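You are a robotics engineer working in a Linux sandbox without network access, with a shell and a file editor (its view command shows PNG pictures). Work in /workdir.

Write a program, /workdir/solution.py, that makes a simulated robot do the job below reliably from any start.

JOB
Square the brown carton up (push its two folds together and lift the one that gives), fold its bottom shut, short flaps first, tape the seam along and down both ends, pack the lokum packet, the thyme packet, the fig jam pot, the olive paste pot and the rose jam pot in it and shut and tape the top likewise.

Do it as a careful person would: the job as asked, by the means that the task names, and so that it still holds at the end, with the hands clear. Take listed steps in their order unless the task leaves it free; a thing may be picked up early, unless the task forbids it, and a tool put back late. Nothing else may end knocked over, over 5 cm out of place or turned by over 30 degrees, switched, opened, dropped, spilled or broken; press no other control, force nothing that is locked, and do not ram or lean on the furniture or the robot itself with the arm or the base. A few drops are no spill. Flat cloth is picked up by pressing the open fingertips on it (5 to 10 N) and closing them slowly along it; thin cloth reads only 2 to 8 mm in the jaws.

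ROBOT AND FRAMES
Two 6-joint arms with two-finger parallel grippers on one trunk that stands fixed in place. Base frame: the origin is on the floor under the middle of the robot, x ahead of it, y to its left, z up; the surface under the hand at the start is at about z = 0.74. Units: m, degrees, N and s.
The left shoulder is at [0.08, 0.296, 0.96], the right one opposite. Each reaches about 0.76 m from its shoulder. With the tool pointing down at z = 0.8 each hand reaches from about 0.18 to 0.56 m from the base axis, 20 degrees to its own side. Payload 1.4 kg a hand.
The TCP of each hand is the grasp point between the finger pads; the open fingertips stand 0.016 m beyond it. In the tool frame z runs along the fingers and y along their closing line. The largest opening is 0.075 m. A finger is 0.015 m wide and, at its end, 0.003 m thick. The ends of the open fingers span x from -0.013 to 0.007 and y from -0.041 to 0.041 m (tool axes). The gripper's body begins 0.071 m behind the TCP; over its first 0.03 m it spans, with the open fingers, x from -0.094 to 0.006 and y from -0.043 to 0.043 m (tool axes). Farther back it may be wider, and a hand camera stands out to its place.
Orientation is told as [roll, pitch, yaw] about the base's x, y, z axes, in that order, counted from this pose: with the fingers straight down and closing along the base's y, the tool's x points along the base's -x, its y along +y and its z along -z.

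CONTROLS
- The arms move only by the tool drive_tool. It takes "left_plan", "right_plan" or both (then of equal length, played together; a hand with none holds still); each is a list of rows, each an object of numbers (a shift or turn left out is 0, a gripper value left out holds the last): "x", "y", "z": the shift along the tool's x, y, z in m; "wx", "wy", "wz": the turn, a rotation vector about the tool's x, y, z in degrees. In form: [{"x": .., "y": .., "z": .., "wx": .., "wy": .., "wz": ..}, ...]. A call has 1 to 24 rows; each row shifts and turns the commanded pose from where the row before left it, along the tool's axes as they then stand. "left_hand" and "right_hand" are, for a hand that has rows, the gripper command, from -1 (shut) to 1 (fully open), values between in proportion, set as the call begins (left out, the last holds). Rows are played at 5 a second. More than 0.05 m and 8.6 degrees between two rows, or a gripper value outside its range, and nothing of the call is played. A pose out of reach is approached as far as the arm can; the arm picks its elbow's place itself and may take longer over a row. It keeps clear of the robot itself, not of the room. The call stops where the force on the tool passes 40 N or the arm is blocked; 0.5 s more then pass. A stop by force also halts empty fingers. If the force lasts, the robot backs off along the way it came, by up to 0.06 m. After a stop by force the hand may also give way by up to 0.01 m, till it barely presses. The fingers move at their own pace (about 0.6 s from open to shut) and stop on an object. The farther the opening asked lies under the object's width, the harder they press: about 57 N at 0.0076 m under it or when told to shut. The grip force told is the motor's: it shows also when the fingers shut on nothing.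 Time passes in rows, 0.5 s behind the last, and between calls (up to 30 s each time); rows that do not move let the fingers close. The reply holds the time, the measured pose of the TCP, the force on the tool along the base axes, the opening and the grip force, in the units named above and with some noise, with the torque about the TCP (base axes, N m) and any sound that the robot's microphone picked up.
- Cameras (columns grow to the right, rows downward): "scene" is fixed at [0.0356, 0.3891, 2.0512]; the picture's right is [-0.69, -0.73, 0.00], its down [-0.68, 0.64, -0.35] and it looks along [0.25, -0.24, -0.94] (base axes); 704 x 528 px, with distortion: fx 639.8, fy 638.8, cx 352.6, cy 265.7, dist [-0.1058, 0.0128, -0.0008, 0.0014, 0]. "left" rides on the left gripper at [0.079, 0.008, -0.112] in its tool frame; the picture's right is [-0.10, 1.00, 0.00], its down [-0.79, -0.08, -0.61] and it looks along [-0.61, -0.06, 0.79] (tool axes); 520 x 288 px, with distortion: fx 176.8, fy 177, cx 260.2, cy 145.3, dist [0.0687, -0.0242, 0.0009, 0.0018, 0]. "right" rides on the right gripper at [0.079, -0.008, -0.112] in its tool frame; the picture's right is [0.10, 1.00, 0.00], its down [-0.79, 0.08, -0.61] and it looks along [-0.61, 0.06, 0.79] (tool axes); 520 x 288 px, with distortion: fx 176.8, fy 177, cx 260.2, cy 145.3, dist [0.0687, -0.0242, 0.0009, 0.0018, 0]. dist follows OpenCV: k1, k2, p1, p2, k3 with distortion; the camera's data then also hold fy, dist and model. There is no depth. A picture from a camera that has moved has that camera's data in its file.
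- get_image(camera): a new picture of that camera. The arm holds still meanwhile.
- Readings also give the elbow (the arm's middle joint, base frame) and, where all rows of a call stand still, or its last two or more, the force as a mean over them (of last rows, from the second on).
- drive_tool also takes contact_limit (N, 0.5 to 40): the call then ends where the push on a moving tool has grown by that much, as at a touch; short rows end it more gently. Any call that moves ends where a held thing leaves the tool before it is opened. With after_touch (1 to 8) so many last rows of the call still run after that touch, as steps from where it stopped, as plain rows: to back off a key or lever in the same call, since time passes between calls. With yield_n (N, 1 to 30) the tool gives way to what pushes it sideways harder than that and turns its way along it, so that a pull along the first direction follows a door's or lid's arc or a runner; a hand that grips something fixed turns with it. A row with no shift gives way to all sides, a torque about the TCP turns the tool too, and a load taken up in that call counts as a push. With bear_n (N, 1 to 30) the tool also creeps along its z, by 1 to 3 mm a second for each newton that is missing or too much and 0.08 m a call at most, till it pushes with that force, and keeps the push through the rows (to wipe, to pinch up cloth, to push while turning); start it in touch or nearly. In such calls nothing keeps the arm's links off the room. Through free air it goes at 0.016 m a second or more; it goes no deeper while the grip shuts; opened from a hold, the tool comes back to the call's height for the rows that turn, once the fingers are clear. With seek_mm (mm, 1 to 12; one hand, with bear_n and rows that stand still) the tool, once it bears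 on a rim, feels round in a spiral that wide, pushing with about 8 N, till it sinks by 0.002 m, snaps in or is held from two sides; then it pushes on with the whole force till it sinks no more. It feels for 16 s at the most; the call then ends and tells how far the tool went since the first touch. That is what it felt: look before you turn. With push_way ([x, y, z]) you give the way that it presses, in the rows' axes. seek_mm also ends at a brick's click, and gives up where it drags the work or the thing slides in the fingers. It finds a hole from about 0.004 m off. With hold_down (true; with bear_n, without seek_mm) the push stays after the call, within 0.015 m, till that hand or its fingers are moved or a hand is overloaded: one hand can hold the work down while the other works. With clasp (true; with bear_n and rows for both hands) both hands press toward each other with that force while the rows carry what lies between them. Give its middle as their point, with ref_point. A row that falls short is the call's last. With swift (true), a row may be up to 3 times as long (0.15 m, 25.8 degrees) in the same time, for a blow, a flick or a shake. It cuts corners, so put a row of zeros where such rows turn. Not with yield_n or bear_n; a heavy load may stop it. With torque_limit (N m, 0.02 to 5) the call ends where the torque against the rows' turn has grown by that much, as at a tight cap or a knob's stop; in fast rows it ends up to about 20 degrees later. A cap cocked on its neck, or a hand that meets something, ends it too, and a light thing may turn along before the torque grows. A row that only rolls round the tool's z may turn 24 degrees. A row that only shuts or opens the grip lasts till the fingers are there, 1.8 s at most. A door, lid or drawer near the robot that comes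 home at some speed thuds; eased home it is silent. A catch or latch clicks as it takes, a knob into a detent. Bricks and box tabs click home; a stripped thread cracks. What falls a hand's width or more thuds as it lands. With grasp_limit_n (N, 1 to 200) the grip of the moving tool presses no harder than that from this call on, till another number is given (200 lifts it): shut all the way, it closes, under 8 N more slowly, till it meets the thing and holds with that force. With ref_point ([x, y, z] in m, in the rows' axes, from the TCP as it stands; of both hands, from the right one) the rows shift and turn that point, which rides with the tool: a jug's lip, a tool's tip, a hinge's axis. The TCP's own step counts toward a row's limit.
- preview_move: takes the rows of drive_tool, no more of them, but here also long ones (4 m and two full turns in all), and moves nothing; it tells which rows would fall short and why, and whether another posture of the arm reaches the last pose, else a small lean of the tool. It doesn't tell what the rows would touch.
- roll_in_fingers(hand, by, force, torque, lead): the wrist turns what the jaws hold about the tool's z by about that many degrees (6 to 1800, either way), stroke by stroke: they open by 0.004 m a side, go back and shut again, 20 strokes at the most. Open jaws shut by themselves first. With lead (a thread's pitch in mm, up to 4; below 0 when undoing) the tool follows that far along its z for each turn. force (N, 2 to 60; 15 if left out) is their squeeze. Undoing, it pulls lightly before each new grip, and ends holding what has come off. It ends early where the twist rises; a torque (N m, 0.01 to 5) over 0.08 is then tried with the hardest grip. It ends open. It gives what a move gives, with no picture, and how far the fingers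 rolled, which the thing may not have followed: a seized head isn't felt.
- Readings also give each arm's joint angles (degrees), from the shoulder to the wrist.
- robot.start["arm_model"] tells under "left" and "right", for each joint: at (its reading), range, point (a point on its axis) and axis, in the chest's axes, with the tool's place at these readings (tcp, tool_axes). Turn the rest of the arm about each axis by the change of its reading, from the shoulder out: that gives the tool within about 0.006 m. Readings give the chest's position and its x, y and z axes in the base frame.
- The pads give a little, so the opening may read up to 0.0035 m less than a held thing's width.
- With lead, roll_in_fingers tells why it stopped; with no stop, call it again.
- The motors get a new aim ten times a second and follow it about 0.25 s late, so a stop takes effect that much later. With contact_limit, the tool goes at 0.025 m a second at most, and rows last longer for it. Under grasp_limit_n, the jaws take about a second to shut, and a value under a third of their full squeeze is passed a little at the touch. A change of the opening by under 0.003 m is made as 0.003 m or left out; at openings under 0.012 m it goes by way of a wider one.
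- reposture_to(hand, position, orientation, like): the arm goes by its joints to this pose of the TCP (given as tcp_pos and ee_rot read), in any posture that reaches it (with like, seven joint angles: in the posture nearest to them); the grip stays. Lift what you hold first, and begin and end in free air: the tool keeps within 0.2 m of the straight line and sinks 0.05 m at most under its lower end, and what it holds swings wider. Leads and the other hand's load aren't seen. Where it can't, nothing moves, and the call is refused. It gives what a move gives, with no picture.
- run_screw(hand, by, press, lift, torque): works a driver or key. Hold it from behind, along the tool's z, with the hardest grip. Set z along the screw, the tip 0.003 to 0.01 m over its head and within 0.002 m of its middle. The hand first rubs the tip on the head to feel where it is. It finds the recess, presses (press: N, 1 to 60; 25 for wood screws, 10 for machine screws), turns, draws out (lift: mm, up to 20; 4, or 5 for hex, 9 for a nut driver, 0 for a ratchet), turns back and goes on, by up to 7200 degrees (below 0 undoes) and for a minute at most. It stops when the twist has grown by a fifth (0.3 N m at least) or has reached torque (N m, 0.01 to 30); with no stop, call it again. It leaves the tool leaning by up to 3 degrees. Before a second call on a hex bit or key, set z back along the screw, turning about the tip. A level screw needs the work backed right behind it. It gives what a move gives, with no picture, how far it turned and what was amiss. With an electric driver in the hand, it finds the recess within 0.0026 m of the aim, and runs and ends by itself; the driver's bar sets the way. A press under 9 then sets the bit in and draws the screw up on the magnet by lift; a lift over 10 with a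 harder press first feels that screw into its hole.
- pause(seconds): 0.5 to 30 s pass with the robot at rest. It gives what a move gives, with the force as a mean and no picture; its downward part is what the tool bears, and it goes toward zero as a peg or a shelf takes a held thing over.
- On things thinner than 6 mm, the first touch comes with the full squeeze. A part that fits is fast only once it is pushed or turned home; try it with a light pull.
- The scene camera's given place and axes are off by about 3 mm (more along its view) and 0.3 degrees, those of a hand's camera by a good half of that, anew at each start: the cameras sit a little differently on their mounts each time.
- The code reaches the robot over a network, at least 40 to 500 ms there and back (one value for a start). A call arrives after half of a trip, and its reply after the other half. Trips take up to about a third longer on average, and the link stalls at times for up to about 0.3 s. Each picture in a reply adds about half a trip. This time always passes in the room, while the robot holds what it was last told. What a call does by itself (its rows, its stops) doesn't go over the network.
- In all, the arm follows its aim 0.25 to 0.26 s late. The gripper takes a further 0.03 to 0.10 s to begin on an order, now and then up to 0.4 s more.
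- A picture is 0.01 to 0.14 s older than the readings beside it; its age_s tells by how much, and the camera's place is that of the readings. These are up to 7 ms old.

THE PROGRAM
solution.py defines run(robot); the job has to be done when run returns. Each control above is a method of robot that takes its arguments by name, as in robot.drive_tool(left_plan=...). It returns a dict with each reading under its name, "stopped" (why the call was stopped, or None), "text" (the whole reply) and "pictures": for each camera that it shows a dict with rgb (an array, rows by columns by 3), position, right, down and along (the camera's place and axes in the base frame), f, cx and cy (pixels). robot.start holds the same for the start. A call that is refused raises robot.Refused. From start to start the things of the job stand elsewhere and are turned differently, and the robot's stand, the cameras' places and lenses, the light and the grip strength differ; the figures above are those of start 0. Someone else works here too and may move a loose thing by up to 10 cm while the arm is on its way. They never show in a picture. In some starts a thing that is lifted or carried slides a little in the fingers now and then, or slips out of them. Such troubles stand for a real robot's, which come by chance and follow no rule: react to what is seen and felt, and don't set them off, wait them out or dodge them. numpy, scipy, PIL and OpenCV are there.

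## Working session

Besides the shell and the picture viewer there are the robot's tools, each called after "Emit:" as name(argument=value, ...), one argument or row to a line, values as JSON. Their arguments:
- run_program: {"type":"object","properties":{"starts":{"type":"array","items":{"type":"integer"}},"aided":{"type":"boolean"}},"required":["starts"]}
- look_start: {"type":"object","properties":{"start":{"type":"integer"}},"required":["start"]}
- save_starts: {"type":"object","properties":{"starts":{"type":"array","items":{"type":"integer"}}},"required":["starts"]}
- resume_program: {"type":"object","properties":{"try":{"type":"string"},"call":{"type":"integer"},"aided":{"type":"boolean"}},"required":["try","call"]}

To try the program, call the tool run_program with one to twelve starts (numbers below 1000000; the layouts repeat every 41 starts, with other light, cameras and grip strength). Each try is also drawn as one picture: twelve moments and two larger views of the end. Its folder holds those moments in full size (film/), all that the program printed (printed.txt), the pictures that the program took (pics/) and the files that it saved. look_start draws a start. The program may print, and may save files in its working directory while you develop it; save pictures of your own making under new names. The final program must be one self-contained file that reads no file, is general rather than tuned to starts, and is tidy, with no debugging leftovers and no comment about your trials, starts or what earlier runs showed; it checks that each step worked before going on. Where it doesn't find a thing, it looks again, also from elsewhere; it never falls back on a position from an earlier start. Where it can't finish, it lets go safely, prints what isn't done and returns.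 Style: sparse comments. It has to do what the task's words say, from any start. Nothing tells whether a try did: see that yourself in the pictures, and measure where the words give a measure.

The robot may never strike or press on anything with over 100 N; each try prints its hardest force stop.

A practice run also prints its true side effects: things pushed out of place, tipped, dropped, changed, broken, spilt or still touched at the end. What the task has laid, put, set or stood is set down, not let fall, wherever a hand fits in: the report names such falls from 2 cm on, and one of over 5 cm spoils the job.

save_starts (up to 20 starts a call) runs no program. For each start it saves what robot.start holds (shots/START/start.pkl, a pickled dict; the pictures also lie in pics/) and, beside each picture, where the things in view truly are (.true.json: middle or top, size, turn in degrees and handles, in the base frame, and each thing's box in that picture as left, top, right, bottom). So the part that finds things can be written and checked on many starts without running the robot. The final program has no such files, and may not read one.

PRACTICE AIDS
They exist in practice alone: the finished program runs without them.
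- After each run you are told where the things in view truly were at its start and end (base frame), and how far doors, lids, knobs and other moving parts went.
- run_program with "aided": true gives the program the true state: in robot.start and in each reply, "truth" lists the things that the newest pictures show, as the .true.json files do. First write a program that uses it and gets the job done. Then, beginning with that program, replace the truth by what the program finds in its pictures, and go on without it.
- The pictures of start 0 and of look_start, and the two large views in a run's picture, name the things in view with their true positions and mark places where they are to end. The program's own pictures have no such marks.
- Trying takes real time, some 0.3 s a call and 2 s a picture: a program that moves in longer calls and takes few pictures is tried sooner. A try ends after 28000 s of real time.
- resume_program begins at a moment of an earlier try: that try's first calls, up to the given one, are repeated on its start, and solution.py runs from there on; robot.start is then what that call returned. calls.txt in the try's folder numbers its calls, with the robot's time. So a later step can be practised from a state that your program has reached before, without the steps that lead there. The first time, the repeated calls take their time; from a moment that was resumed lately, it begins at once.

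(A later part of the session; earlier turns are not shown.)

```bash
cd /workdir; cat table.py
```

```text
from work import *

# ---------------------------------------------------------------- setting the table in order

ROLLER = V(0.142, -0.057, 0)
GUN_BALLS = np.array([[x, -0.023, 0, 0.019] for x in np.linspace(-0.14, -0.02, 6)]
                     + [[0.037 + 0.03 * cosd(a), 0.003 + 0.03 * sind(a), 0, 0.034] for a in range(0, 360, 60)]
                     + [[0.13, -0.047, -0.012, 0.022], [0.13, -0.047, 0.012, 0.022], [0.1, -0.04, 0, 0.03]])
HOLD = V(-0.003, 0, 0.006)
FLAT, FLAT_SPOTS = (0.122, 0.172), list(product((0, -0.04, 0.04), (0, -0.05, 0.05)))


def gun_grip(along, lean, flip):
    """The tool in the gun's axes; with a flip of 1 its camera faces the roller."""
    return tip_at(V(along, -0.023, -0.018), axes(V(sind(lean), 0, -cosd(lean)), x=flip * X))


TAPING_GRIP = gun_grip(-0.045, 15, 1)


def back(pose, by):
    return pose @ Pose((0, 0, -by))


def carried(place, start, goal):
    """Where a place gets to on a thing that goes from start to goal."""
    return place_of(on_table(*goal) @ on_table(*start).inv() @ on_table(*place))


def good_grips(name, place):
    """The ways to take a good, as azimuth and lean."""
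    azimuths = range(-180, 180, 15) if GOODS[name][2] else (place[2], place[2] + 180)
    radial = heading(place[:2] - V(0.06, 0.3))
    return [(azimuth, lean) for azimuth in azimuths if abs(wrap(azimuth - radial)) < 112 for lean in range(0, 36, 5)]


def good_grip(name, place, azimuth, lean):
    """Packets are taken beyond their middle, so that the hand stays clear of the carton's near wall."""
    _, half, is_round = GOODS[name]
    point = standing_good(name, place).p + (half[2] - 0.011) * Z + 0.018 * (not is_round) * rz(azimuth)[:, 0]
    return tip_at(point, leaning(azimuth, lean), HOLD)


class Tidier(Worker):
    def look_round(self):
        views = self.survey()
        self.front = find_front(views)
        leaflet = self.seek('leaflet', 'right', lambda views: find_leaflet(views, self.front), V(self.front + 0.42, -0.15), views)
        self.things['unknown'][1:], self.things['leaflet'] = [], leaflet_boxes(leaflet)
        self.rear = leaflet[0] + (leaflet[1] + 0.08) * np.tan(np.radians(leaflet[2]))
        self.carton = flat_carton(self.seek('carton', 'right', find_flat, V(self.front + 0.2, -0.2), views))
        self.locate('tape gun', 'right', views, V(self.front + 0.25, -0.55), 0.27)
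        self.locate('lokum packet', 'left', views, V(self.front + 0.28, 0.2), 0.36)
        self.watch('left', ring(V(*self.places['lokum packet'][:2], TABLE), 0.15, 0.03), 0.36)
        close = self.views('scene', 'left')
        self.locate('tray', 'left', views + close, self.places['lokum packet'], 0.12)
        for name in GOODS:
            self.locate(name, 'left', close, self.places['tray'], 0.13)
        self.homes = dict(self.places)
        self.ground = chart(views + close, 'wood', 0)
        for place, half in [(self.carton.place, V(0.12, 0.17)), *((place, BULK[name]) for name, place in self.places.items())]:
            self.ground[(abs(on_table(*place).inv() @ GRID)[..., :2] < half[:2] + 0.012).all(-1)] = 1
        del self.things['unknown']
        self.plan_spots()

    def plan_spots(self):
        self.flat_spot = V(np.clip(self.rear - 0.132, 0.412, max(0.44, self.front + 0.155)), -0.09, 0)
        self.fold_spot = V(max(self.front + 0.09, 0.41), -0.12, 0)
        x = np.clip(self.rear - 0.13, 0.41, 0.422)
        self.tape_spots = {'open': V(x, -0.08, 56), 'sealed': V(x, -0.08, 46)}
        self.turn_spot = V(x + 0.005, -0.105, 58)
        x = np.clip(self.front + 0.105, 0.37, 0.43)
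        y = 0.3 - np.sqrt(0.467 ** 2 - (x - 0.06) ** 2)
        self.pack_spot = V(x, y, heading(V(x - 0.06, y - 0.3)) + 90)

    def spots(self, name, turns, skip, around=0.24):
        """Places for a thing on the bare table, clear of the others and of the work on the carton; the nearest first."""
        here, half = self.places[name], BULK[name]
        work = [(on_table(*self.flat_spot), V(0.135, 0.19, 0.1)), (on_table(*self.tape_spots['sealed']), V(0.09, 0.16, 0.1)),
                (on_table(*self.pack_spot), V(0.085, 0.115, 0.1)), (on_table(*self.turn_spot) @ Pose((0.205, 0.075, 0)), V(0.03, 0.035, 0.1))]
        others, work = self.space(skip=('table', name, *skip)), Space(work)
        footprint = box_balls(Pose((0, 0, 0.01)), V(*half[:2], 0.001), 0.012)
        shifts = np.arange(-around, around + 0.01, 0.02)
        for shift in sorted(product(shifts, shifts, turns), key=lambda d: np.hypot(d[0], d[1]) + 0.0006 * abs(d[2])):
            balls = placed(on_table(*here + shift), footprint)
            if lookup(self.ground, (balls[None, :, 1::-1] - GRID[0, 0, 1::-1]) / CELL).clip(-0.5, 0.5).mean() > 0.36:
                if work.clearance(balls).min() > -0.004 and others.clearance(balls).min() > 0.002:
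                    yield here + shift

    def slide(self, hand, name, goal, grips, grip, width, least, along=()):
        """Pinches a loose thing and slides it to a place, with the things along that stand on it."""
        def aims(option):
            way = self.slide_way(tuple(self.places[name]), tuple(goal), tuple(BULK[name]), (name, *along))
            poses = [on_table(*place) @ grip(*option) for place in way]
            return [poses[0] + 0.06 * Z, *poses, poses[-1] + 0.06 * Z]

        def look():
            before = self.places[name]
            self.locate(name, hand)
            if name == 'tray':
                self.places[name][2] = before[2] + wrap(self.places[name][2] - before[2], 180)
            for other in along:
                self.places[other] = carried(self.places[other], before, self.places[name])

        for attempt in range(5):
            miss = self.places[name] - goal
            if np.hypot(*miss[:2]) < 0.018 and abs(wrap(miss[2])) < 7:
                return
            if attempt == 4:
                raise Trouble(f'the {name} does not get to its place')
            way = aims(self.approach(hand, grips(), aims, width, look, space=self.space(hand, (name, *along)), cost=lambda option: 0.1 * abs(option[1])))
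            self.reach(hand, way[1] + 0.02 * Z)
            self.reach(hand, way[1], speed=0.04)
            start = self.places[name]
            if self.rig.jaws(hand, 0, 40) > least:
                hold = self.arms[hand].pose
                with suppress(Slipped):
                    self.follow(0.08, **{hand: [Aim(pose, 0.5 * Z) for pose in way[2:-1] + way[-2:-1]]})
                    self.move(hand, way[-2] + self.bias[hand] / 2)
                end = place_of(self.arms[hand].pose @ hold.inv() @ on_table(*start))
                for other in (name, *along):
                    self.places[other] = carried(self.places[other], start, end)
            self.rig.jaws(hand, width)
            self.move(hand, self.arms[hand].aim.pose + 0.06 * Z, speed=0.1)
            look()

    def slide_gun(self, goal):
        grips = list(product((-0.05, -0.08, -0.11), (10, 25, 35, 45), (-1, 1)))
        self.slide('right', 'tape gun', goal, lambda: grips, lambda *way: Pose(0.029 * Z) @ gun_grip(*way), 0.06, 0.015)

    def slide_tray(self, goal):
        def grip(wall, lean, along, flip):
            return Pose(R=rz(wall)) @ tip_at(V(TRAY[wall % 180 // 90] - 0.002, along, 0.006), rx(lean) @ rz(90 * flip) @ DOWN)

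        def grips():
            frame, goods = on_table(*self.places['tray']), Space([TOP] + [(on_table(*self.places[name]), BULK[name]) for name in inside])
            ways = [(wall, lean, along * (TRAY[1 - wall % 180 // 90] - 0.025), flip) for wall in range(0, 360, 90)
                    for lean in range(-45, 46, 15) for along in (0, -0.5, 0.5, -1, 1) for flip in (1, -1)]
            return [way for way in ways if np.delete(goods.clearance(placed(frame @ grip(*way), hand_balls(0.024))), FINGERTIPS).min() > -0.003
                    and all(np.linalg.norm((frame @ grip(*way)).p[:2] - self.places[name][:2]) > 0.045 for name in inside)]

        inside = [name for name in GOODS if name in self.places]
        self.slide('left', 'tray', goal, grips, grip, 0.024, 0.0008, inside)

    def clear_tray(self):
        """Brings the goods within reach and the tray out of the way."""
        def in_reach(place, most):
            goods = {name: carried(self.places[name], self.places['tray'], place) for name in GOODS}
            return all(any(self.left.room(good_grip(name, at, *way)) > 8 for way in good_grips(name, at) if way[1] == most - 10 * (not GOODS[name][2]))
                       for name, at in goods.items())

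        for place in self.spots('tray', range(-90, 91, 15), GOODS):
            if in_reach(place, 30):
                return self.slide_tray(place)
        raise Trouble('there is no room for the tray')

    def drag(self, goal, height, spots, half):
        """Drags the carton along, without turning it, with the open fingertips pressed on it."""
        def aims(option):
            x, y, roll, lean = option
            way = self.slide_way(tuple(self.carton.place), (*goal[:2], self.carton.place[2]), half, ())
            poses = [on_table(*place) @ tip_at(V(x, y, height), leaning(roll, lean)) for place in way]
            return [poses[0] + 0.07 * Z, *poses, poses[-1] + 0.05 * Z]

        options = [(*spot, roll, lean) for spot in spots for roll in range(0, 360, 30) for lean in (0, 15, 30)]
        for attempt in range(6):
            if np.hypot(*(self.carton.place - goal)[:2]) < 0.012 + 0.003 * attempt:
                return
            way = aims(self.approach('right', options, aims, 0.075, lambda: self.see('scene', 'right'),
                                     cost=lambda option: 100 * np.hypot(*option[:2]) + 0.15 * option[3]))
            self.move('right', way[1] + 0.012 * Z, speed=0.1)
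            self.move('right', way[1], Aim(way[1], -8 * Z), speed=0.04, wait=1)
            touch = self.right.tip
            self.follow(0.07, 2.5, right=[Aim(pose, -8 * Z) for pose in way[2:-1] + way[-2:-1]])
            self.carton = self.carton.but(self.carton.place + (self.right.tip - touch) * V(1, 1, 0))
            self.move('right', Aim(self.right.pose, -4 * Z), self.right.pose + 0.07 * Z, speed=0.1)
            self.see('scene', 'right')
        raise Trouble('the carton does not get to its place')

    def spin_flat(self, goal):
        """Slides and turns the flat carton under the fingertips of both hands."""
        def aims(hand, option):
            way = self.slide_way(tuple(self.carton.place), tuple(goal), FLAT, ())
            point = rz(-way[:, 2].mean()) @ V(0, 0.095 * SIDE[hand], 0.009)
            poses = [tip_at(on_table(*place) @ point, leaning(*option)) for place in way]
            return [poses[0] + 0.06 * Z, *poses, poses[-1] + 0.05 * Z]

        chosen = {}
        self.park('right')
        for hand in SIDE:
            options = list(product(-SIDE[hand] * np.arange(10, 91, 20), (10, 20, 30, 40)))
            space = self.space(hand, ['carton'], passing=aims('left', chosen['left']) if chosen else ())
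            chosen[hand] = self.approach(hand, options, partial(aims, hand), 0, lambda: self.see('scene', hand), space=space,
                                         cost=lambda option: 0.2 * option[1] - 0.03 * abs(option[0]) + 3)
        ways = {hand: aims(hand, option) for hand, option in chosen.items()}
        self.rig.move(**{hand: way[1] + 0.012 * Z for hand, way in ways.items()}, speed=0.1)
        self.rig.move(**{hand: [way[1], Aim(way[1], -6 * Z)] for hand, way in ways.items()}, speed=0.04, wait=1)
        self.follow(0.07, 2.5, **{hand: [Aim(pose, -6 * Z) for pose in way[2:-1] + way[-2:-1]] for hand, way in ways.items()})
        self.rig.move(**{hand: [Aim(arm.pose, -3 * Z), arm.pose + 0.06 * Z] for hand, arm in self.arms.items()}, speed=0.1)
        self.carton = self.carton.but(goal)
        self.see()

    def place_flat(self):
        """Brings the flat carton to its spot; one that lies askew is turned where there is room for that."""
        def worth(shift):
            gaps = [space.clearance(placed(on_table(*(self.flat_spot + shift)[:2], yaw), outline)).min() for yaw in np.linspace(yaws, 0, 7)]
            return min(*gaps, 0.008) - 0.1 * np.linalg.norm(shift)

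        space, outline = self.space(skip=('table', 'carton')), box_balls(Pose((0, 0, 0.01)), V(*FLAT, 0.001), 0.012)
        for _ in range(8):
            yaws = wrap(self.carton.place[2])
            spot = self.flat_spot + max((V(x, y, 0) for x in np.arange(0, -0.11, -0.02) for y in (0, -0.02, -0.04)), key=worth)
            if abs(yaws) < 7:
                self.park('left')
                return self.drag(self.flat_spot, 0.008, FLAT_SPOTS, FLAT)
            if np.hypot(*(self.carton.place - spot)[:2]) > 0.04:
                self.park('left')
                self.drag(spot, 0.008, FLAT_SPOTS, FLAT)
            self.spin_flat(V(*spot[:2], self.carton.place[2] - 50 * np.sign(yaws)) if abs(yaws) > 60 else self.flat_spot + V(0, 0, self.carton.place[2] - yaws))
        raise Trouble('the flat carton does not turn')
```

```bash
cd /workdir; cat core.py
```

```text
import re
from contextlib import suppress
from functools import lru_cache, partial
from itertools import product

import numpy as np
import cv2
from scipy import ndimage as ndi
from scipy.optimize import minimize
from scipy.spatial.transform import Rotation

X, Y, Z = np.eye(3)
TABLE = 0.74
SIDE = {'left': 1, 'right': -1}


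class Trouble(Exception):
    pass


class Slipped(Trouble):
    pass


def V(*a):
    return np.array(a, float)


def unit(v):
    return np.asarray(v, float) / np.linalg.norm(v)


def sind(a):
    return np.sin(np.radians(a))


def cosd(a):
    return np.cos(np.radians(a))


def wrap(a, period=360):
    return (a + period / 2) % period - period / 2


def heading(v):
    return np.degrees(np.arctan2(v[1], v[0]))


def turn(v):
    return cv2.Rodrigues(np.radians(np.asarray(v, float)))[0]


def turn_of(R):
    return Rotation.from_matrix(R).as_rotvec(degrees=True)


def rx(a):
    c, s = cosd(a), sind(a)
    return np.array([[1, 0, 0], [0, c, -s], [0, s, c]])


def ry(a):
    c, s = cosd(a), sind(a)
    return np.array([[c, 0, s], [0, 1, 0], [-s, 0, c]])


def rz(a):
    c, s = cosd(a), sind(a)
    return np.array([[c, -s, 0], [s, c, 0], [0, 0, 1]])


def axes(z, x=None, y=None):
    z = unit(z)
    if y is None:
        y = np.cross(z, x)
    y = unit(y - z * np.dot(y, z))
    return np.column_stack([np.cross(y, z), y, z])


class Pose:
    def __init__(self, p=(0, 0, 0), R=np.eye(3)):
        self.p, self.R = np.array(p, float), np.array(R, float)

    def __matmul__(self, other):
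        if isinstance(other, Pose):
            return Pose(self.p + self.R @ other.p, self.R @ other.R)
        return np.asarray(other, float) @ self.R.T + self.p

    def __add__(self, shift):
        return Pose(self.p + shift, self.R)

    def __sub__(self, shift):
        return Pose(self.p - shift, self.R)

    @property
    def yaw(self):
        return heading(self.R[:, 0])

    def inv(self):
        return Pose(-self.R.T @ self.p, self.R.T)

    def toward(self, other, t):
        return Pose(self.p + t * (other.p - self.p), self.R @ turn(t * turn_of(self.R.T @ other.R)))

    def gap(self, other):
        return np.linalg.norm(self.p - other.p), np.linalg.norm(turn_of(self.R.T @ other.R))


# ---------------------------------------------------------------- arms

DOWN = np.diag([-1.0, 1.0, -1.0])
TIP = V(-0.003, 0, 0.016)
WRIST_TO_TCP = V(0.044, 0, 0.1664)
UPPER, FORE = 0.264, V(0.245, 0, 0.06)
LOW, HIGH = V(-148, -88, 2, -88, 2, -118), V(173, 118, 175, 88, 178, 118)
STIFFNESS = V(80, 80, 80, 10, 10, 10)
FRICTION = V(0.35, 0.6, 0.45, 0.42, 0.5, 0.42)
WEIGHTS = V(14.4, 9.6, 4.6, 3.9, 7.8)
FLEX, PLAY, LAG = V(0, 0.045, 0.01, 0.27, 0.25, 0.27), V(0, 0, 0, 0.17, 0.13, 0.1), V(0.15, 0.05, 0, 0, 0.05, 0.04)
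# Joint offsets, the base's tilt and shift, and the camera's turn and shift on its mount.
ARM_SPREAD = V(0.7, 1, 1, 4, 2, 2, 0.5, 0.5, 0.012, 0.008, 0.008, 0.17, 0.17, 0.17, 0.002, 0.002, 0.002)


def leaning(azimuth, lean):
    """The tool pointing down and, by the lean, toward the azimuth, with the camera underneath."""
    return rz(azimuth) @ ry(-lean) @ DOWN


def tip_at(p, R, tip=TIP):
    return Pose(p - R @ tip, R)


def chain(hand, q):
    """The tool's pose, and each joint's point and axis."""
    s = SIDE[hand]
    A = rz(-s * q[0])
    base = V(0.06, 0.3 * s, 0.96)
    shoulder = base + 0.02 * A[:, 0]
    elbow = shoulder + A @ ry(q[1]) @ V(0, 0, UPPER)
    knuckle = elbow + A @ ry(q[1] + q[2] - 90) @ FORE
    B = A @ ry(q[1] + q[2] + q[3] - 180)
    wrist = knuckle - 0.074 * B[:, 2]
    R = B @ rx(s * (q[4] - 90)) @ rz(s * q[5]) @ DOWN
    points = np.array([base, shoulder, elbow, knuckle, wrist, wrist])
    spins = np.array([-s * Z, A[:, 1], A[:, 1], A[:, 1], s * B[:, 0], -s * R[:, 2]])
    return Pose(wrist + R @ WRIST_TO_TCP, R), points, spins


def forward(hand, q):
    return chain(hand, q)[0]


def solve(hand, pose):
    """The joint angles for a pose, and the degrees left to the nearest limit."""
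    s = SIDE[hand]
    w = pose.p - pose.R @ WRIST_TO_TCP - V(0.06, 0.3 * s, 0.96)
    swing = heading(w)
    M = rz(-swing) @ pose.R @ DOWN
    pitch = np.degrees(np.arctan2(M[0, 2], M[2, 2]))
    lean = -np.degrees(np.arcsin(np.clip(M[1, 2], -1, 1)))
    roll = np.degrees(np.arctan2(M[1, 0], M[1, 1]))
    r = np.hypot(w[0], w[1]) - 0.02 + 0.074 * sind(pitch)
    h = w[2] + 0.074 * cosd(pitch)
    d, fore = np.hypot(r, h), np.linalg.norm(FORE)

    def corner(a, b, c):
        return np.degrees(np.arccos(np.clip((a * a + b * b - c * c) / (2 * a * b), -1, 1)))

    elbow = 180 - corner(UPPER, fore, d) + heading(FORE[[0, 2]])
    shoulder = np.degrees(np.arctan2(r, h)) - corner(UPPER, d, fore)
    q = V(-s * swing, shoulder, elbow, wrap(pitch + 180 - shoulder - elbow), 90 + s * lean, s * roll)
    return q, min((q - LOW).min(), (HIGH - q).min(), (0.509 - d) * 500)


def torques(hand, q, force, at=TIP):
    pose, points, spins = chain(hand, q)
    return np.cross(spins, pose @ at - points) @ force


def own_weight(hand, q):
    pose, points, spins = chain(hand, q)
    centres = np.vstack([(points[1:4] + points[2:5]) / 2, points[4], pose @ V(-0.04, 0, -0.09)])
    levers = centres[:, None] - points
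    return WEIGHTS @ (np.tri(5, 6, 1) * (spins[:, 1] * levers[..., 0] - spins[:, 0] * levers[..., 1]))


class Aim:
    """A true pose of the tool, with the force that its point `at` is to exert."""

    def __init__(self, pose, force=(0, 0, 0), at=TIP):
        self.pose, self.force, self.at = pose, np.array(force, float), at


class Arm:
    astray = False

    def __init__(self, hand):
        self.hand = hand
        self.errors = np.zeros(len(ARM_SPREAD))
        self.foot = V(0.06, 0.3 * SIDE[hand], 0.96)
        self.base = Pose()
        self.q = self.load = None
        self.lag = np.zeros(6)
        self.aim = Aim(Pose())

    def calibrate(self, errors):
        self.errors = errors
        self.base = Pose(self.foot + errors[8:11], turn([*errors[6:8], 0])) @ Pose(-self.foot)

    def read(self, reply):
        rot = Rotation.from_euler('xyz', reply[self.hand + '_ee_rot'], degrees=True).as_matrix()
        self.said = Pose(reply[self.hand + '_tcp_pos'], rot @ DOWN)
        q = np.delete(np.array(reply[self.hand + '_joint angles'], float), 2)
        if self.q is not None:
            self.lag = np.clip(self.lag + q - self.q, -LAG, LAG)
        self.q = q
        self.width = reply[self.hand + '_gripper_width']
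        self.felt = np.array(reply[self.hand + '_ft_force'])

    def solve(self, pose):
        return solve(self.hand, self.base.inv() @ pose)[0]

    def forward(self, q):
        return self.base @ forward(self.hand, q)

    def effort(self, q, aim):
        """The joints' torques for the aim's force and for what the hand holds."""
        torque = torques(self.hand, q, aim.force, aim.at)
        return torque + torques(self.hand, q, self.load[0] * Z, self.load[1]) if self.load else torque

    def give(self, q, effort):
        """How far the links stand off the motors under load."""
        torque = own_weight(self.hand, q) - effort
        return FLEX * torque + PLAY * np.tanh(torque / 0.1)

    @property
    def joints(self):
        return self.q + self.errors[:6] - self.lag + self.give(self.q, self.effort(self.q, self.aim))

    @property
    def pose(self):
        return self.forward(self.joints)

    @property
    def tip(self):
        return self.pose @ TIP

    def rebase(self):
        """Takes the present pose as the aim."""
        self.aim = Aim(Pose())
        self.aim = Aim(self.pose)
        self.wanted = self.q.copy()

    def restart(self):
        self.rebase()
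        self.sent, self.astray = self.said, False
        self.drag, self.trim = np.zeros((2, 6))

    def lack(self, along=1):
        """The force that the hand still lacks to be at its aim."""
        pose, points, spins = chain(self.hand, self.joints)
        J = np.cross(spins, pose @ self.aim.at - points)
        miss = self.aim.pose @ self.aim.at - self.pose @ self.aim.at
        return np.linalg.solve(J.T @ (J / STIFFNESS[:, None]) + 3e-4 * np.eye(3), miss * along)

    def command(self, aim, wanted, drag):
        """The motors' pose for an aim: offsets, friction and give are allowed for."""
        true = self.solve(aim.pose)
        effort = self.effort(true, aim)
        q = true - self.errors[:6] - self.give(true, effort)
        drag = np.clip(drag + 2 * (q - wanted), -FRICTION, FRICTION)
        motors = np.clip(q + drag + self.trim + np.degrees(effort / STIFFNESS), LOW + 0.5, HIGH - 0.5)
        motors[2] = max(motors[2], 31)
        return forward(self.hand, motors), q, drag

    def room(self, pose):
        """Degrees left to the nearest limit."""
        q, room = solve(self.hand, self.base.inv() @ pose)
        q = q - self.errors[:6]
        return min(room + 3, (q - LOW).min(), (HIGH - q).min(), (q[2] - 31) / 2)


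def row(a, b):
    step = a.inv() @ b
    return dict(zip(('x', 'y', 'z', 'wx', 'wy', 'wz'), map(float, np.r_[step.p, turn_of(step.R)])))


class Rig:
    def __init__(self, robot):
        self.robot = robot
        self.arms = {hand: Arm(hand) for hand in SIDE}
        self.left, self.right = self.arms['left'], self.arms['right']
        self.take(robot.start)
        for arm in self.arms.values():
            arm.restart()

    def take(self, reply):
        self.reply = reply
        for arm in self.arms.values():
            arm.read(reply)

    def between(self, hand, a, b, t, joints):
        if joints:
            arm = self.arms[hand]
            pose = arm.forward((1 - t) * arm.solve(a.pose) + t * arm.solve(b.pose))
        else:
            pose = a.pose.toward(b.pose, t)
        return Aim(pose, a.force + t * (b.force - a.force), b.at if b.force.any() else a.at)

    def move(self, left=None, right=None, speed=0.15, spin=35, joints=False, wait=0, grip=None, **options):
        """Takes the hands through their aims, both in step. False if the robot stopped short."""
        ways = {hand: [a if isinstance(a, Aim) else Aim(a) for a in (way if isinstance(way, list) else [way])]
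                for hand, way in (('left', left), ('right', right)) if way is not None}
        state = {hand: (self.arms[hand].aim, self.arms[hand].sent, self.arms[hand].wanted, self.arms[hand].drag)
                 for hand in ways}
        steps = []
        for k in range(len(next(iter(ways.values())))):
            count = 1
            for hand, way in ways.items():
                shift, angle = state[hand][0].pose.gap(way[k].pose)
                push = np.linalg.norm(state[hand][0].force - way[k].force)
                count = max(count, int(np.ceil(max(5 * shift / speed, 5 * angle / spin, push / 3) - 1e-6)))
            for _ in range(12):
                now, part = state, []
                for i in range(1, count + 1):
                    new = {}
                    for hand, way in ways.items():
                        aim = self.between(hand, state[hand][0], way[k], i / count, joints)
                        new[hand] = (aim,) + self.arms[hand].command(aim, *now[hand][2:])
                    part.append(({hand: row(now[hand][1], new[hand][1]) for hand in ways}, new))
                    worst = max(max(now[hand][1].gap(new[hand][1]) / V(0.048, 8.4)) for hand in ways)
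                    now = new
                    if worst > 1:
                        break
                else:
                    break
                count = int(count * 1.3) + 1
            else:
                raise Trouble('the arm has no way there')
            steps += part
            state = now
        steps += [({hand: {'x': 0.0} for hand in ways}, state)] * wait
        size = int(np.ceil(len(steps) / np.ceil(len(steps) / 24)))
        for first in range(0, len(steps), size):
            part = steps[first:first + size]
            call = {hand + '_plan': [rows[hand] for rows, _ in part] for hand in ways}
            call.update({hand + '_hand': float(np.clip(width / 0.0375 - 1, -1, 1)) for hand, width in (grip or {}).items()})
            self.take(self.robot.drive_tool(**call, **options))
            if self.reply['stopped']:
                for hand in ways:
                    self.arms[hand].restart()
                if 'left the tool' in self.reply['stopped']:
                    raise Slipped('what the hand held has slipped out')
                return False
            short = re.findall(r'(left|right) hand out of reach\D*(\d+).*?short by ([\d.]+) m and ([\d.]+)', self.reply['text'])
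            for hand in ways:
                arm = self.arms[hand]
                for _, played in part[:int(short[0][1])] if short else part:
                    before = arm.sent
                    arm.aim, arm.sent, arm.wanted, arm.drag = played[hand]
                for name, _, shift, angle in short:
                    if name == hand:
                        length, turned = arm.sent.gap(before)
                        arm.sent = arm.sent.toward(before, min(1, (float(shift) + 0.003 * float(angle)) / (length + 0.003 * turned + 1e-9)))
                        arm.astray = True
            if short:
                return False
        return True

    def anchor(self, hand):
        """In free air: makes the motors' aim known again after a row fell short."""
        arm = self.arms[hand]
        pose = arm.said
        rot = Rotation.from_matrix(pose.R @ DOWN).as_euler('xyz', degrees=True)
        try:
            self.take(self.robot.reposture_to(hand=hand, position=pose.p.tolist(), orientation=rot.tolist(),
                                              like=np.insert(arm.q, 2, 0).tolist()))
        except self.robot.Refused:
            return
        arm.restart()
        arm.sent = pose

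    def jaws(self, hand, width, force=None):
        options = {} if force is None else {'grasp_limit_n': force}
        self.move(**{hand: self.arms[hand].aim}, wait=3 if force is None else 6, grip={hand: width}, **options)
        return self.arms[hand].width

    def settle(self, *hands):
        """In free air: takes out what is left of the joints' error."""
        for hand in hands:
            arm = self.arms[hand]
            error = arm.wanted - arm.q
            far = np.abs(error) > 0.15
            same = np.sign(error) == np.sign(arm.drag)
            arm.trim = np.clip(arm.trim + np.where(far & same, error, 0.5 * error * far), -1.5, 1.5)
            arm.drag = np.where(far, np.sign(error) * FRICTION, arm.drag)
        self.move(**{hand: self.arms[hand].aim for hand in hands}, wait=1)
```

```bash
cd /workdir; cat carton.py; cat room.py; cat dry.py
```

```text
from core import *

# ---------------------------------------------------------------- the carton

LONG, WIDE, WALL, CARD, FLAP, SLOT = 0.2, 0.14, 0.102, 0.0035, 0.071, 0.003
WALLS = ('front', 'far', 'back', 'near')


def on_table(x, y, yaw):
    return Pose((x, y, TABLE), rz(yaw))


def place_of(pose):
    return V(*pose.p[:2], pose.yaw)


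class Carton:
    """Lying on its front wall, standing on its open lower flaps, tipped from there onto its far wall, or standing on its sealed bottom.

    Standing, its x runs from the front wall to the back wall and its y from the far wall to the near wall.
    Its state is its place, the angle between its walls, and how far each upper flap is folded in.
    """

    def __init__(self, stance, state):
        self.stance, self.state = stance, np.array(state, float)
        self.place, self.angle = self.state[:3], self.state[3]
        self.flaps = dict(zip(WALLS, self.state[4:]))
        self.frame = on_table(*self.place)
        if stance == 'lying':
            self.pose = self.frame @ Pose((0, 0, CARD + WIDE * sind(self.angle) / 2), ry(-90))
        elif stance == 'tipped':
            self.pose = self.frame @ Pose((0, 0, CARD + LONG / 2), rx(90) @ rz(90 - self.angle))
        else:
            self.pose = self.frame + (WALL / 2 + (FLAP if stance == 'open' else 0.0015)) * Z
        self.rim = self.pose.p[2] + WALL / 2 - TABLE

    def but(self, place=None, angle=None, keep=None, **flaps):
        """The same with some changes; the wall to keep stays where it is."""
        place, angle = self.place if place is None else place, self.angle if angle is None else angle
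        new = Carton(self.stance, [*place, angle, *{**self.flaps, **flaps}.values()])
        return new.but(new.place + (self.hinge(keep).p - new.hinge(keep).p) * V(1, 1, 0)) if keep else new

    def hinge(self, wall, end=1):
        """The crease of a wall's upper flap: x inward, y along it, z along the wall."""
        slant = V(sind(self.angle), -cosd(self.angle), 0)
        middle, inward = {'front': (-WIDE / 2 * slant, 0), 'far': (-LONG / 2 * Y, self.angle),
                          'back': (WIDE / 2 * slant, 180), 'near': (LONG / 2 * Y, self.angle + 180)}[wall]
        return self.pose @ Pose(middle + end * (WALL / 2 - 0.004 * (wall in ('far', 'near'))) * Z, rz(inward))

    def plates(self):
        """Each wall with its upper and its lower flap, as poses and half sizes."""
        boxes = []
        for wall, length in zip(WALLS, (LONG, WIDE, LONG, WIDE)):
            upper, lower = self.hinge(wall), self.hinge(wall, -1)
            height, flap = np.linalg.norm(upper.p - lower.p), V(CARD / 2, length / 2 - SLOT, FLAP / 2)
            boxes += [(lower @ Pose((-CARD / 2, 0, height / 2)), V(CARD / 2, length / 2, height / 2)),
                      (upper @ Pose(R=ry(self.flaps[wall])) @ Pose((-CARD / 2, 0, FLAP / 2)), flap),
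                      (lower @ Pose(R=ry(-90 * (self.stance == 'sealed'))) @ Pose((-CARD / 2, 0, -FLAP / 2)), flap)]
        return boxes
from eyes import *

# ---------------------------------------------------------------- the things on the table

TRAY = V(0.135, 0.075, 0.008)
# Colour, half sizes, and whether it is round.
GOODS = {
    'lokum packet': ('purple', V(0.04, 0.023, 0.015), False),
    'thyme packet': ('yellow', V(0.035, 0.022, 0.017), False),
    'fig jam pot': ('amber', V(0.023, 0.023, 0.0215), True),
    'olive paste pot': ('green', V(0.023, 0.023, 0.0215), True),
    'rose jam pot': ('white', V(0.023, 0.023, 0.0215), True),
}
# Half the length, half the width, and the height.
BULK = {'tray': V(0.135, 0.075, 0.012), 'tape gun': V(0.154, 0.065, 0.058),
        **{name: half * V(0.88, 0.88, 2) + 0.004 * Z if is_round else half * V(1, 1, 2) + 0.004 * Z for name, (_, half, is_round) in GOODS.items()}}


def find_front(views):
    """The table's front edge."""
    votes = chart(views, 'wood', 0)[:, abs(GRID[0, :, 1] + 0.3) < 0.35]
    return GRID[np.cumsum(np.percentile(votes, 70, axis=1))[:80].argmin(), 0, 0]


def leaflet_face(x):
    return [(on_table(*x) @ Pose(R=ry(-61)) @ Pose((0.152, 0, 0)), V(0.152, 0.212, 0.001))]


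def leaflet_boxes(x):
    return [(leaflet_face(x)[0][0], V(0.156, 0.216, 0.005)), (on_table(*x) @ Pose((0.13, 0, 0)), V(0.08, 0.216, 0.09))]


def find_leaflet(views, front):
    def foot(u, v):
        return patch(u - 0.012, v, 0.012, 0.21) - 0.5 * patch(u + 0.012, v, 0.012, 0.21) - 0.5 * patch(u - 0.004, abs(v) - 0.23, 0.008, 0.016)

    x, score = search([(chart(views, 'pale', 0), foot)], range(-36, 37, 4), abs(GRID[..., 0] - front - 0.42) < 0.2)
    x = climb(lambda x: overlap(views, [('pale', Boxes(leaflet_face(x)).corners())])[0], x, (0.004, 0.008, 2), 1)[0]
    return fit_edges(views, leaflet_face, x, V(0.01, 0.02, 3))[0] if score > 0.3 else None


def gun_parts(pose):
    return [('red', [pose @ (CORNERS * V(0.064, 0.011, 0.015) + V(-0.086, -0.023, 0))]),
            ('orange', [pose @ ring(V(0.037, 0.003, 0), 0.053, -0.024, 0.024)]),
            ('red', [pose @ ring(V(0.037, 0.003, 0), 0.036, 0.025)])]


def lying_gun(x):
    return on_table(*x) + 0.029 * Z


def find_gun(views, allowed):
    red, orange = chart(views, 'red', 0.045), chart(views, 'orange', 0.045)
    x, score = search([(red, lambda u, v: patch(u + 0.086, v + 0.023, 0.06, 0.011, 0.012)),
                       (orange, lambda u, v: spot(u - 0.037, v - 0.003, 0.053, 0.016))], range(-180, 180, 6), allowed)
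    if score < 0.25:
        return None
    return climb(lambda x: overlap(views, gun_parts(lying_gun(x)))[0], x, (0.004, 0.004, 2))[0]


def good_part(name, pose):
    colour, half, is_round = GOODS[name]
    return [(colour, [pose @ (ring(V(0, 0, 0), half[0], half[2] - 0.01, half[2]) if is_round else CORNERS * half)])]


def standing_good(name, x, foot=0.004):
    return on_table(*x) + (foot + GOODS[name][1][2]) * Z


def find_good(views, name, allowed):
    colour, half, is_round = GOODS[name]
    votes = chart(views, colour, 0.002 + 2 * half[2] if is_round else 1.5 * half[2])
    x, score = search([(votes, lambda u, v: spot(u, v, half[0], 0.012) if is_round else patch(u, v, *half[:2] + 0.004, 0.016))],
                      [0] if is_round else range(0, 180, 15), allowed)
    if score < 0.2:
        return None
    fits = [climb(lambda x: overlap(views, good_part(name, standing_good(name, x)))[0], x + V(0, 0, yaw), (0.004, 0.004, 8 * (not is_round)), 3)
            for yaw in ([0] if is_round else (0, 45, 90, 135))]
    return max(fits, key=lambda fit: fit[1])[0]


def near(point, radius):
    return np.linalg.norm(GRID[..., :2] - point[:2], axis=-1) < radius


def find_tray(views, allowed):
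    x, score = search([(-chart(views, 'wood', 0.01), lambda u, v: patch(u, v, *TRAY[:2], 0.02))], range(0, 180, 4), allowed)
    return x if score > 0.4 else None


def find_thing(views, name, allowed):
    return find_good(views, name, allowed) if name in GOODS else (find_tray if name == 'tray' else find_gun)(views, allowed)


def refine(views, carton, blurs=(0.005, 0.004, 0.003, 0.002, 0.0015, 0.001)):
    spread = V(0.008, 0.008, 4, 3, *[6 if carton.stance in ('open', 'sealed') and abs(angle - 90) > 3 else 1e-3 for angle in carton.state[4:]])
    return Carton(carton.stance, fit_edges(views, lambda x: Carton(carton.stance, x).plates(), carton.state, spread, blurs)[0])


def silhouette(views, carton, grown=0):
    return V(*overlap(views, [('card', Boxes((pose, half + grown) for pose, half in carton.plates()).corners())]))


def likeness(views, carton, wall=None):
    """How well the carton explains the views, in pixels; with a wall, only its flap's edges count."""
    model, total = Boxes(carton.plates()), silhouette(views, carton)[0]
    for index, local, _, _, trust in filter(None, (edge_terms(view, model, 0.0015) for view in views)):
        counts = (index == 3 * WALLS.index(wall) + 1) & (local[:, 2] > -0.7) if wall else 0.5
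        total += 80 * ((trust - 0.55) * counts).sum()
    return total


def fit_flaps(views, carton, walls):
    """Tries these flaps at all angles, on the carton as each view by itself shows it."""
    own = [refine([view], carton, (0.002, 0.0015, 0.001)) for view in views]
    for wall in walls:
        def worth(angle):
            return sum(likeness([view], one.but(**{wall: angle}), wall) for view, one in zip(views, own)) - 2 * abs(angle - carton.flaps[wall])

        angle = max(np.arange(-6 if wall in ('front', 'back') else -48, 121, 4), key=worth)
        carton, own = carton.but(**{wall: angle}), [one.but(**{wall: angle}) for one in own]
    return refine(views, carton, (0.002, 0.0015, 0.001))


def fit_place(views, carton, loose):
    def outline(x):
        return 3 * np.linalg.norm((x - carton.state[:4]) * V(1000, 1000, 2, 2)) - silhouette(views, carton.but(x[:3], x[3]))[0]

    def from_start(x):
        simplex = x + np.vstack([0 * x, np.diag((0.02, 0.02, 8, -12 * ('angle' in loose)))])
        x = minimize(outline, x, method='Nelder-Mead', options={'initial_simplex': simplex, 'maxfev': 90, 'fatol': 15, 'xatol': 2}).x
        return refine(views, carton.but(x[:3], x[3]))

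    found = [refine(views, carton), from_start(carton.state[:4])]
    if np.linalg.norm((found[1].place - carton.place) / V(0.012, 0.012, 5)) > 1:
        starts = [carton.state[:4] + V(x, y, yaw, 0) for x, y, yaw in product(*[np.linspace(-0.1, 0.1, 9)] * 2, (0, -20, 20))]
        found += map(from_start, sorted(starts, key=outline)[:4])
    return max(found, key=partial(likeness, views))


def find_carton(views, guesses, loose=()):
    """The guess that the views bear out best, fitted to them, or None. The angles named as loose may be far off."""
    fits = []
    for guess in guesses:
        walls = [wall for wall in WALLS if wall in loose and guess.stance in ('open', 'sealed')]
        for start in (guess, guess.but(**dict.fromkeys(walls, 0)))[:1 + bool(walls)]:
            found = fit_place(views, start, loose)
            found = fit_flaps(views, found, walls) if walls else found
            fits.append((likeness(views, found) - 2 * abs(found.state - guess.state)[4:].sum(), found))
    found = max(fits, key=lambda fit: fit[0])[1]
    trusts = [trust for view in views if (terms := edge_terms(view, Boxes(found.plates()), 0.0015)) for trust in terms[4]]
    return found if len(trusts) > 60 and np.mean(trusts) > 0.47 and silhouette(views, found)[0] > 0 else None


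def tape_points(carton, part):
    """Points where the tape belongs, on the top or on an end wall, and their face's normal."""
    if part == 'top':
        return carton.frame @ np.array([[x, y, carton.rim + CARD] for x in (-0.006, 0.006) for y in np.linspace(-0.09, 0.09, 19)]), Z
    hinge = carton.hinge(part)
    return hinge @ np.array([[-CARD, y, -depth] for y in (-0.006, 0.006) for depth in np.linspace(0.004, 0.03, 6)]), -hinge.R[:, 0]


def tape_share(views, points, normal):
    """The share of the points that have tape on them, or None if too few are seen."""
    votes = seen = np.zeros(len(points))
    for view in views:
        way, uv = view.pose.p - points, view.project(points)[None]
        facing = way @ normal / np.linalg.norm(way, axis=1)
        weight = np.where(facing > 0.25, facing, 0)
        votes, seen = votes + weight * lookup(view.vote('orange'), uv)[0], seen + weight * lookup(view.free, uv)[0]
    return np.mean(votes[seen > 0.2] > 0) if np.mean(seen > 0.2) > 0.8 else None
import sys,os; sys.path.insert(0,'/workdir'); sys.path.insert(0,'/workdir/t')
from devjob import *
import dev, lay
WIDTH=dict(bend_long=.0025,stand_up=.0025,take_flap=.0025,slide_tray=.002,slide_gun=.022,take_gun=.022,pack_good=.044)
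class Fake:
    class Refused(Exception): pass
    def __init__(s,st=34):
        s.start=dev.load(st); s.t=0; s.job=None; s.seen=set()
        s.cmd={h:Pose(s.start[h+'_tcp_pos'],Rotation.from_euler('xyz',s.start[h+'_ee_rot'],degrees=True).as_matrix()@DOWN) for h in SIDE}; s.w={h:.075 for h in SIDE}
    def rep(s):
        r={'stopped':None,'text':'','pictures':{},'time':s.t}
        for h in SIDE:
            q,m=solve(h,s.cmd[h]); a=s.job.arms[h]
            r[h+'_tcp_pos']=s.cmd[h].p; r[h+'_ee_rot']=Rotation.from_matrix(s.cmd[h].R@DOWN).as_euler('xyz',degrees=True)
            r[h+'_joint angles']=list(np.insert(q,2,0)); r[h+'_gripper_width']=s.w[h]; r[h+'_ft_force']=[0,0,0]
        return r
    def say(s,kind,*a):
        key=(kind,who())
        if key not in s.seen: s.seen.add(key); print('  ',kind,who(),*a)
    def drive_tool(s,**a):
        for h in SIDE:
            for r in a.get(h+'_plan',[]): s.cmd[h]=s.cmd[h]@Pose([r.get(k,0) for k in 'xyz'],turn([r.get('w'+k,0) for k in 'xyz']))
            if h+'_hand' in a:
                s.w[h]=(a[h+'_hand']+1)*.0375
                if s.w[h]==0 and 'grasp_limit_n' in a: s.w[h]=next((WIDTH[k] for k in who().split('/')[::-1] if k in WIDTH),0)
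        s.t+=.7+.2*len(a.get('left_plan') or a.get('right_plan'))
        return s.rep()
    def reposture_to(s,**a): return s.rep()
    def pause(s,seconds): s.t+=seconds; return s.rep()
_move=Rig.move
def move(g,left=None,right=None,**k):
    f=g.robot.r; job=f.job
    ways={h:(w if isinstance(w,list) else [w]) for h,w in (('left',left),('right',right)) if w is not None}
    for i in range(len(next(iter(ways.values())))):
        P={h:pose_of(ways[h][i]) if h in ways else g.arms[h].aim.pose for h in SIDE}; B={h:job.balls(h,P[h],k.get('grip',{}).get(h)) for h in SIDE}
        d=Space([(Pose((9,9,9)),V(0,0,0))],B['left']).clearance(B['right']).min()
        if d<.008: f.say('ARMS',mm(d))
        for h in ways:
            r=g.arms[h].room(P[h])
            if r<4: f.say('TIGHT'+h[0],round(r),g.arms[h].solve(P[h]).round())
            d=Space(TRUNK+job.things['leaflet']).clearance(B[h]).min()
            if d<.008: f.say('ROOM'+h[0],mm(d))
    out=_move(g,left,right,**k)
    for h in ways:
        a=g.arms[h]; a.q=a.wanted.copy(); a.lag*=0
    return out
Dry.check_tape=lambda s:True
def setup(i):
    f=Fake(i); job=begin(f,Dry); f.job=job; l=lay.L[i]; F,goods=lay.layout(i); c=dev.truth(i).get('brown carton')
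    job.front=job_front=float(np.clip(l['table'][0],.15,.32)) if l['table'][0]<.4 else l['leaflet'][0]-.42
    lf=l['leaflet'] if l['leaflet'][1]<0 else V(.68,-.17,0); gun=l['gun'] if l['gun'][1]<0 and abs(wrap(l['gun'][2]))<40 else V(job.front+.27,lf[1]-.35,10); gun[2]=wrap(gun[2])
    flat=V(*(V(*c['centre'])+rz(c['yaw'])@V(.07,0,0))[:2],wrap(c['yaw']+90)) if c else V(job.front+.2,lf[1]-.03,-100)
    job.things={'table':[TOP],'leaflet':leaflet_boxes(lf)}; job.rear=lf[0]+(lf[1]+.08)*np.tan(np.radians(lf[2]))
    job.carton=flat_carton(flat); job.places={'tape gun':gun,'tray':place_of(F),**{k:place_of(p) for k,p in goods.items()}}; job.homes={k:v.copy() for k,v in job.places.items()}
    job.ground=np.float32((GRID[...,0]>job.front)&(GRID[...,1]<max(lf[1]+.61,.3))&(GRID[...,1]>lf[1]-.62))*2-1
    job.plan_spots(); return job
if __name__=='__main__':
    Rig.move=move; os.makedirs('/tmp/dry',exist_ok=True); os.chdir('/tmp/dry'); open('log.txt','w')
    for i in sys.argv[2:]:
        job=setup(int(i)); print('layout',i,'front',mm(job.front),'rear',mm(job.rear))
        for h in SIDE: job.park(h)
        for k in [int(c,16) for c in sys.argv[1]]:
            t=time.time(); before=job.places['tray']
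            try: getattr(job,STEPS[k])()
            except Trouble as e: print('  TROUBLE',STEPS[k],e,[f.name for f in traceback.extract_tb(e.__traceback__)][1:]); break
            if k==1 and before is not job.places['tray']: print('   tray',xyw(before),xyw(job.places['tray']))
            if time.time()-t>12: print('   slow',STEPS[k],round(time.time()-t))
        print('   time',round(job.robot.t))
```

```bash
cd /workdir; cat plan.py; grep -n "^def \|^class \|    def " sight.py eyes.py
```

```text
from carton import *

# ---------------------------------------------------------------- keeping clear

TRUNK = [(Pose((0.04, 0, 0.875)), V(0.112, 0.42, 0.011)), (Pose((-0.04, 0, 1.2)), V(0.04, 0.04, 0.35))]
TOP = (Pose((0.7, 0, TABLE - 0.5)), V(0.56, 1, 0.5))
FINGER = np.array([[-0.003, 0.002, 0.009, 0.008], [-0.008, 0.004, -0.008, 0.014], [-0.014, 0.007, -0.028, 0.02],
                   [-0.008, 0.014, -0.058, 0.018], [-0.04, 0.013, -0.052, 0.02], [-0.072, 0.013, -0.064, 0.02]])
PALM = np.array([[-0.015, 0.025, -0.085, 0.022], [-0.015, -0.025, -0.085, 0.022], [-0.072, 0.025, -0.085, 0.022],
                 [-0.072, -0.025, -0.085, 0.022], [-0.044, 0, -0.115, 0.036], [-0.044, 0, -0.1664, 0.04],
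                 [0.085, 0, -0.118, 0.022], [0.035, 0, -0.115, 0.018]])
LINKS = np.array([[1 - t, t, 0, 0] for t in (0.33, 0.67, 1)] + [[0, 1 - t, t, 0] for t in (0.2, 0.4, 0.6, 0.8, 1)]
                 + [[0, 0, 0.5, 0.5]])
FINGERTIPS = [0, 1, 6, 7]


def hand_balls(width):
    finger = FINGER + V(0, width / 2, 0, 0)
    return np.vstack([finger, finger * V(1, -1, 1, 1), PALM])


def placed(pose, balls):
    return np.column_stack([pose @ balls[:, :3], balls[:, 3]])


def arm_balls(arm, q, balls):
    pose, points, spins = chain(arm.hand, q)
    links = np.column_stack([LINKS @ points[1:5], np.full(len(LINKS), 0.043)])
    motor = np.append(points[4] + 0.055 * SIDE[arm.hand] * spins[4], 0.036)
    return placed(arm.base, np.vstack([placed(pose, balls), links, motor]))


def box_balls(pose, half, size=0.035):
    counts = np.ceil(half / size).astype(int)
    grid = np.meshgrid(*[((np.arange(n) + 0.5) / n * 2 - 1) * h for n, h in zip(counts, half)])
    centres = pose @ np.column_stack([part.ravel() for part in grid])
    return np.column_stack([centres, np.full(len(centres), 0.85 * np.linalg.norm(half / counts))])


class Space:
    def __init__(self, boxes, balls=None):
        self.p = np.array([pose.p for pose, _ in boxes])
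        self.R = np.array([pose.R for pose, _ in boxes])
        self.half = np.array([half for _, half in boxes])
        self.balls = balls

    def clearance(self, balls):
        """For each ball, its distance to the nearest thing."""
        over = np.abs(np.einsum('nbi,bij->nbj', balls[:, None, :3] - self.p, self.R)) - self.half
        gap = (np.linalg.norm(np.maximum(over, 0), axis=2) + np.minimum(over.max(2), 0)).min(1)
        if self.balls is not None:
            apart = np.linalg.norm(balls[:, None, :3] - self.balls[:, :3], axis=2) - self.balls[:, 3]
            gap = np.minimum(gap, apart.min(1))
        return gap - balls[:, 3]


def find_way(arm, start, goal, space, balls, margin=0.02):
    """Joint angles to pass through between two postures."""
    weight = V(1, 1, 0.8, 0.5, 0.5, 0.3)
    ends = [space.clearance(arm_balls(arm, q, balls)) for q in (start, goal)]

    def span(a, b):
        return np.linalg.norm((a - b) * weight)

    def clear(q):
        need = margin
        for end, gap in zip((start, goal), ends):
            need = np.minimum(need, gap - 0.003 + 0.001 * span(q, end))
        return (space.clearance(arm_balls(arm, q, balls)) >= need).all()

    def free(a, b):
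        steps = np.linspace(a, b, int(span(a, b) / 2.5) + 2)
        return all(clear(q) for q in np.vstack([steps[2::4], steps[::4], steps[1::2]]))

    if free(start, goal):
        return [goal]
    rng = np.random.default_rng(0)
    low, high = LOW + 6 + V(0, 0, 34, 0, 0, 0), HIGH - 6
    trees = [[[start]], [[goal]]]
    for attempt in range(1500):
        mine, other = trees[attempt % 2], trees[1 - attempt % 2]
        aim = np.clip(start + rng.random() * (goal - start) + rng.normal(0, 10 + attempt / 30, 6) / weight, low, high)
        base = min(mine, key=lambda way: span(way[-1], aim))
        q = base[-1] + (aim - base[-1]) * min(1, 25 / span(base[-1], aim))
        if not clear(q) or not free(base[-1], q):
            continue
        mine.append(base + [q])
        meet = min(other, key=lambda way: span(way[-1], q))
        if free(q, meet[-1]):
            way = mine[-1] + meet[::-1]
            way = way[::-1] if attempt % 2 else way
            short = []
            while len(way) > 1:
                way = way[next(k for k in range(len(way) - 1, 0, -1) if k == 1 or free(way[0], way[k])):]
                short.append(way[0])
            return short
    raise Trouble(f'the {arm.hand} arm finds no free way')
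sight.py:8:def tones(rgb):
sight.py:14:def over(x, level, soft):
sight.py:18:def under(x, level, soft):
sight.py:22:def card_colour(light, red, yellow):
sight.py:44:def lookup(image, uv, outside=0):
sight.py:50:class View:
sight.py:53:    def __init__(self, camera, picture, pose, balls, wood):
sight.py:72:    def project(self, points, clamp=False):
sight.py:83:    def rays(self, uv):
sight.py:88:    def vote(self, kind):
sight.py:102:    def slopes(self):
sight.py:108:    def contrast(self, uv, normal, offsets):
sight.py:122:class Boxes:
sight.py:123:    def __init__(self, boxes):
sight.py:129:    def place(self, index, local):
sight.py:132:    def corners(self):
sight.py:135:    def hide(self, eye, points):
sight.py:142:    def outline(self, view, step=0.009):
sight.py:167:def edge_terms(view, model, blur):
sight.py:187:def fit_edges(views, build, x, spread, blurs=(0.005, 0.004, 0.003, 0.002, 0.0015, 0.001, 0.001)):
sight.py:204:def ring(centre, radius, *heights):
sight.py:209:def overlap(views, parts):
sight.py:228:def climb(score, x, step, halvings=4):
sight.py:247:def chart(views, kind, height):
sight.py:259:def search(layers, yaws, allowed=1):
sight.py:274:def patch(x, y, half_x, half_y, rim=0.0):
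sight.py:281:def spot(x, y, radius, rim):
eyes.py:8:def given_pose(picture):
eyes.py:13:class Eyes:
eyes.py:14:    def __init__(self, rig):
eyes.py:21:    def mount(self, hand):
eyes.py:25:    def place(self, camera, joints):
eyes.py:31:    def view(self, camera, picture=None):
eyes.py:40:    def learn_wood(self, views):
eyes.py:51:    def set_errors(self, x, views):
eyes.py:58:    def calibrate(self, views, matches, widths, flat=None):
eyes.py:98:def match_features(views):
eyes.py:114:def flat_carton(x):
eyes.py:118:def find_flat(views):
eyes.py:125:    def slots(x):
```

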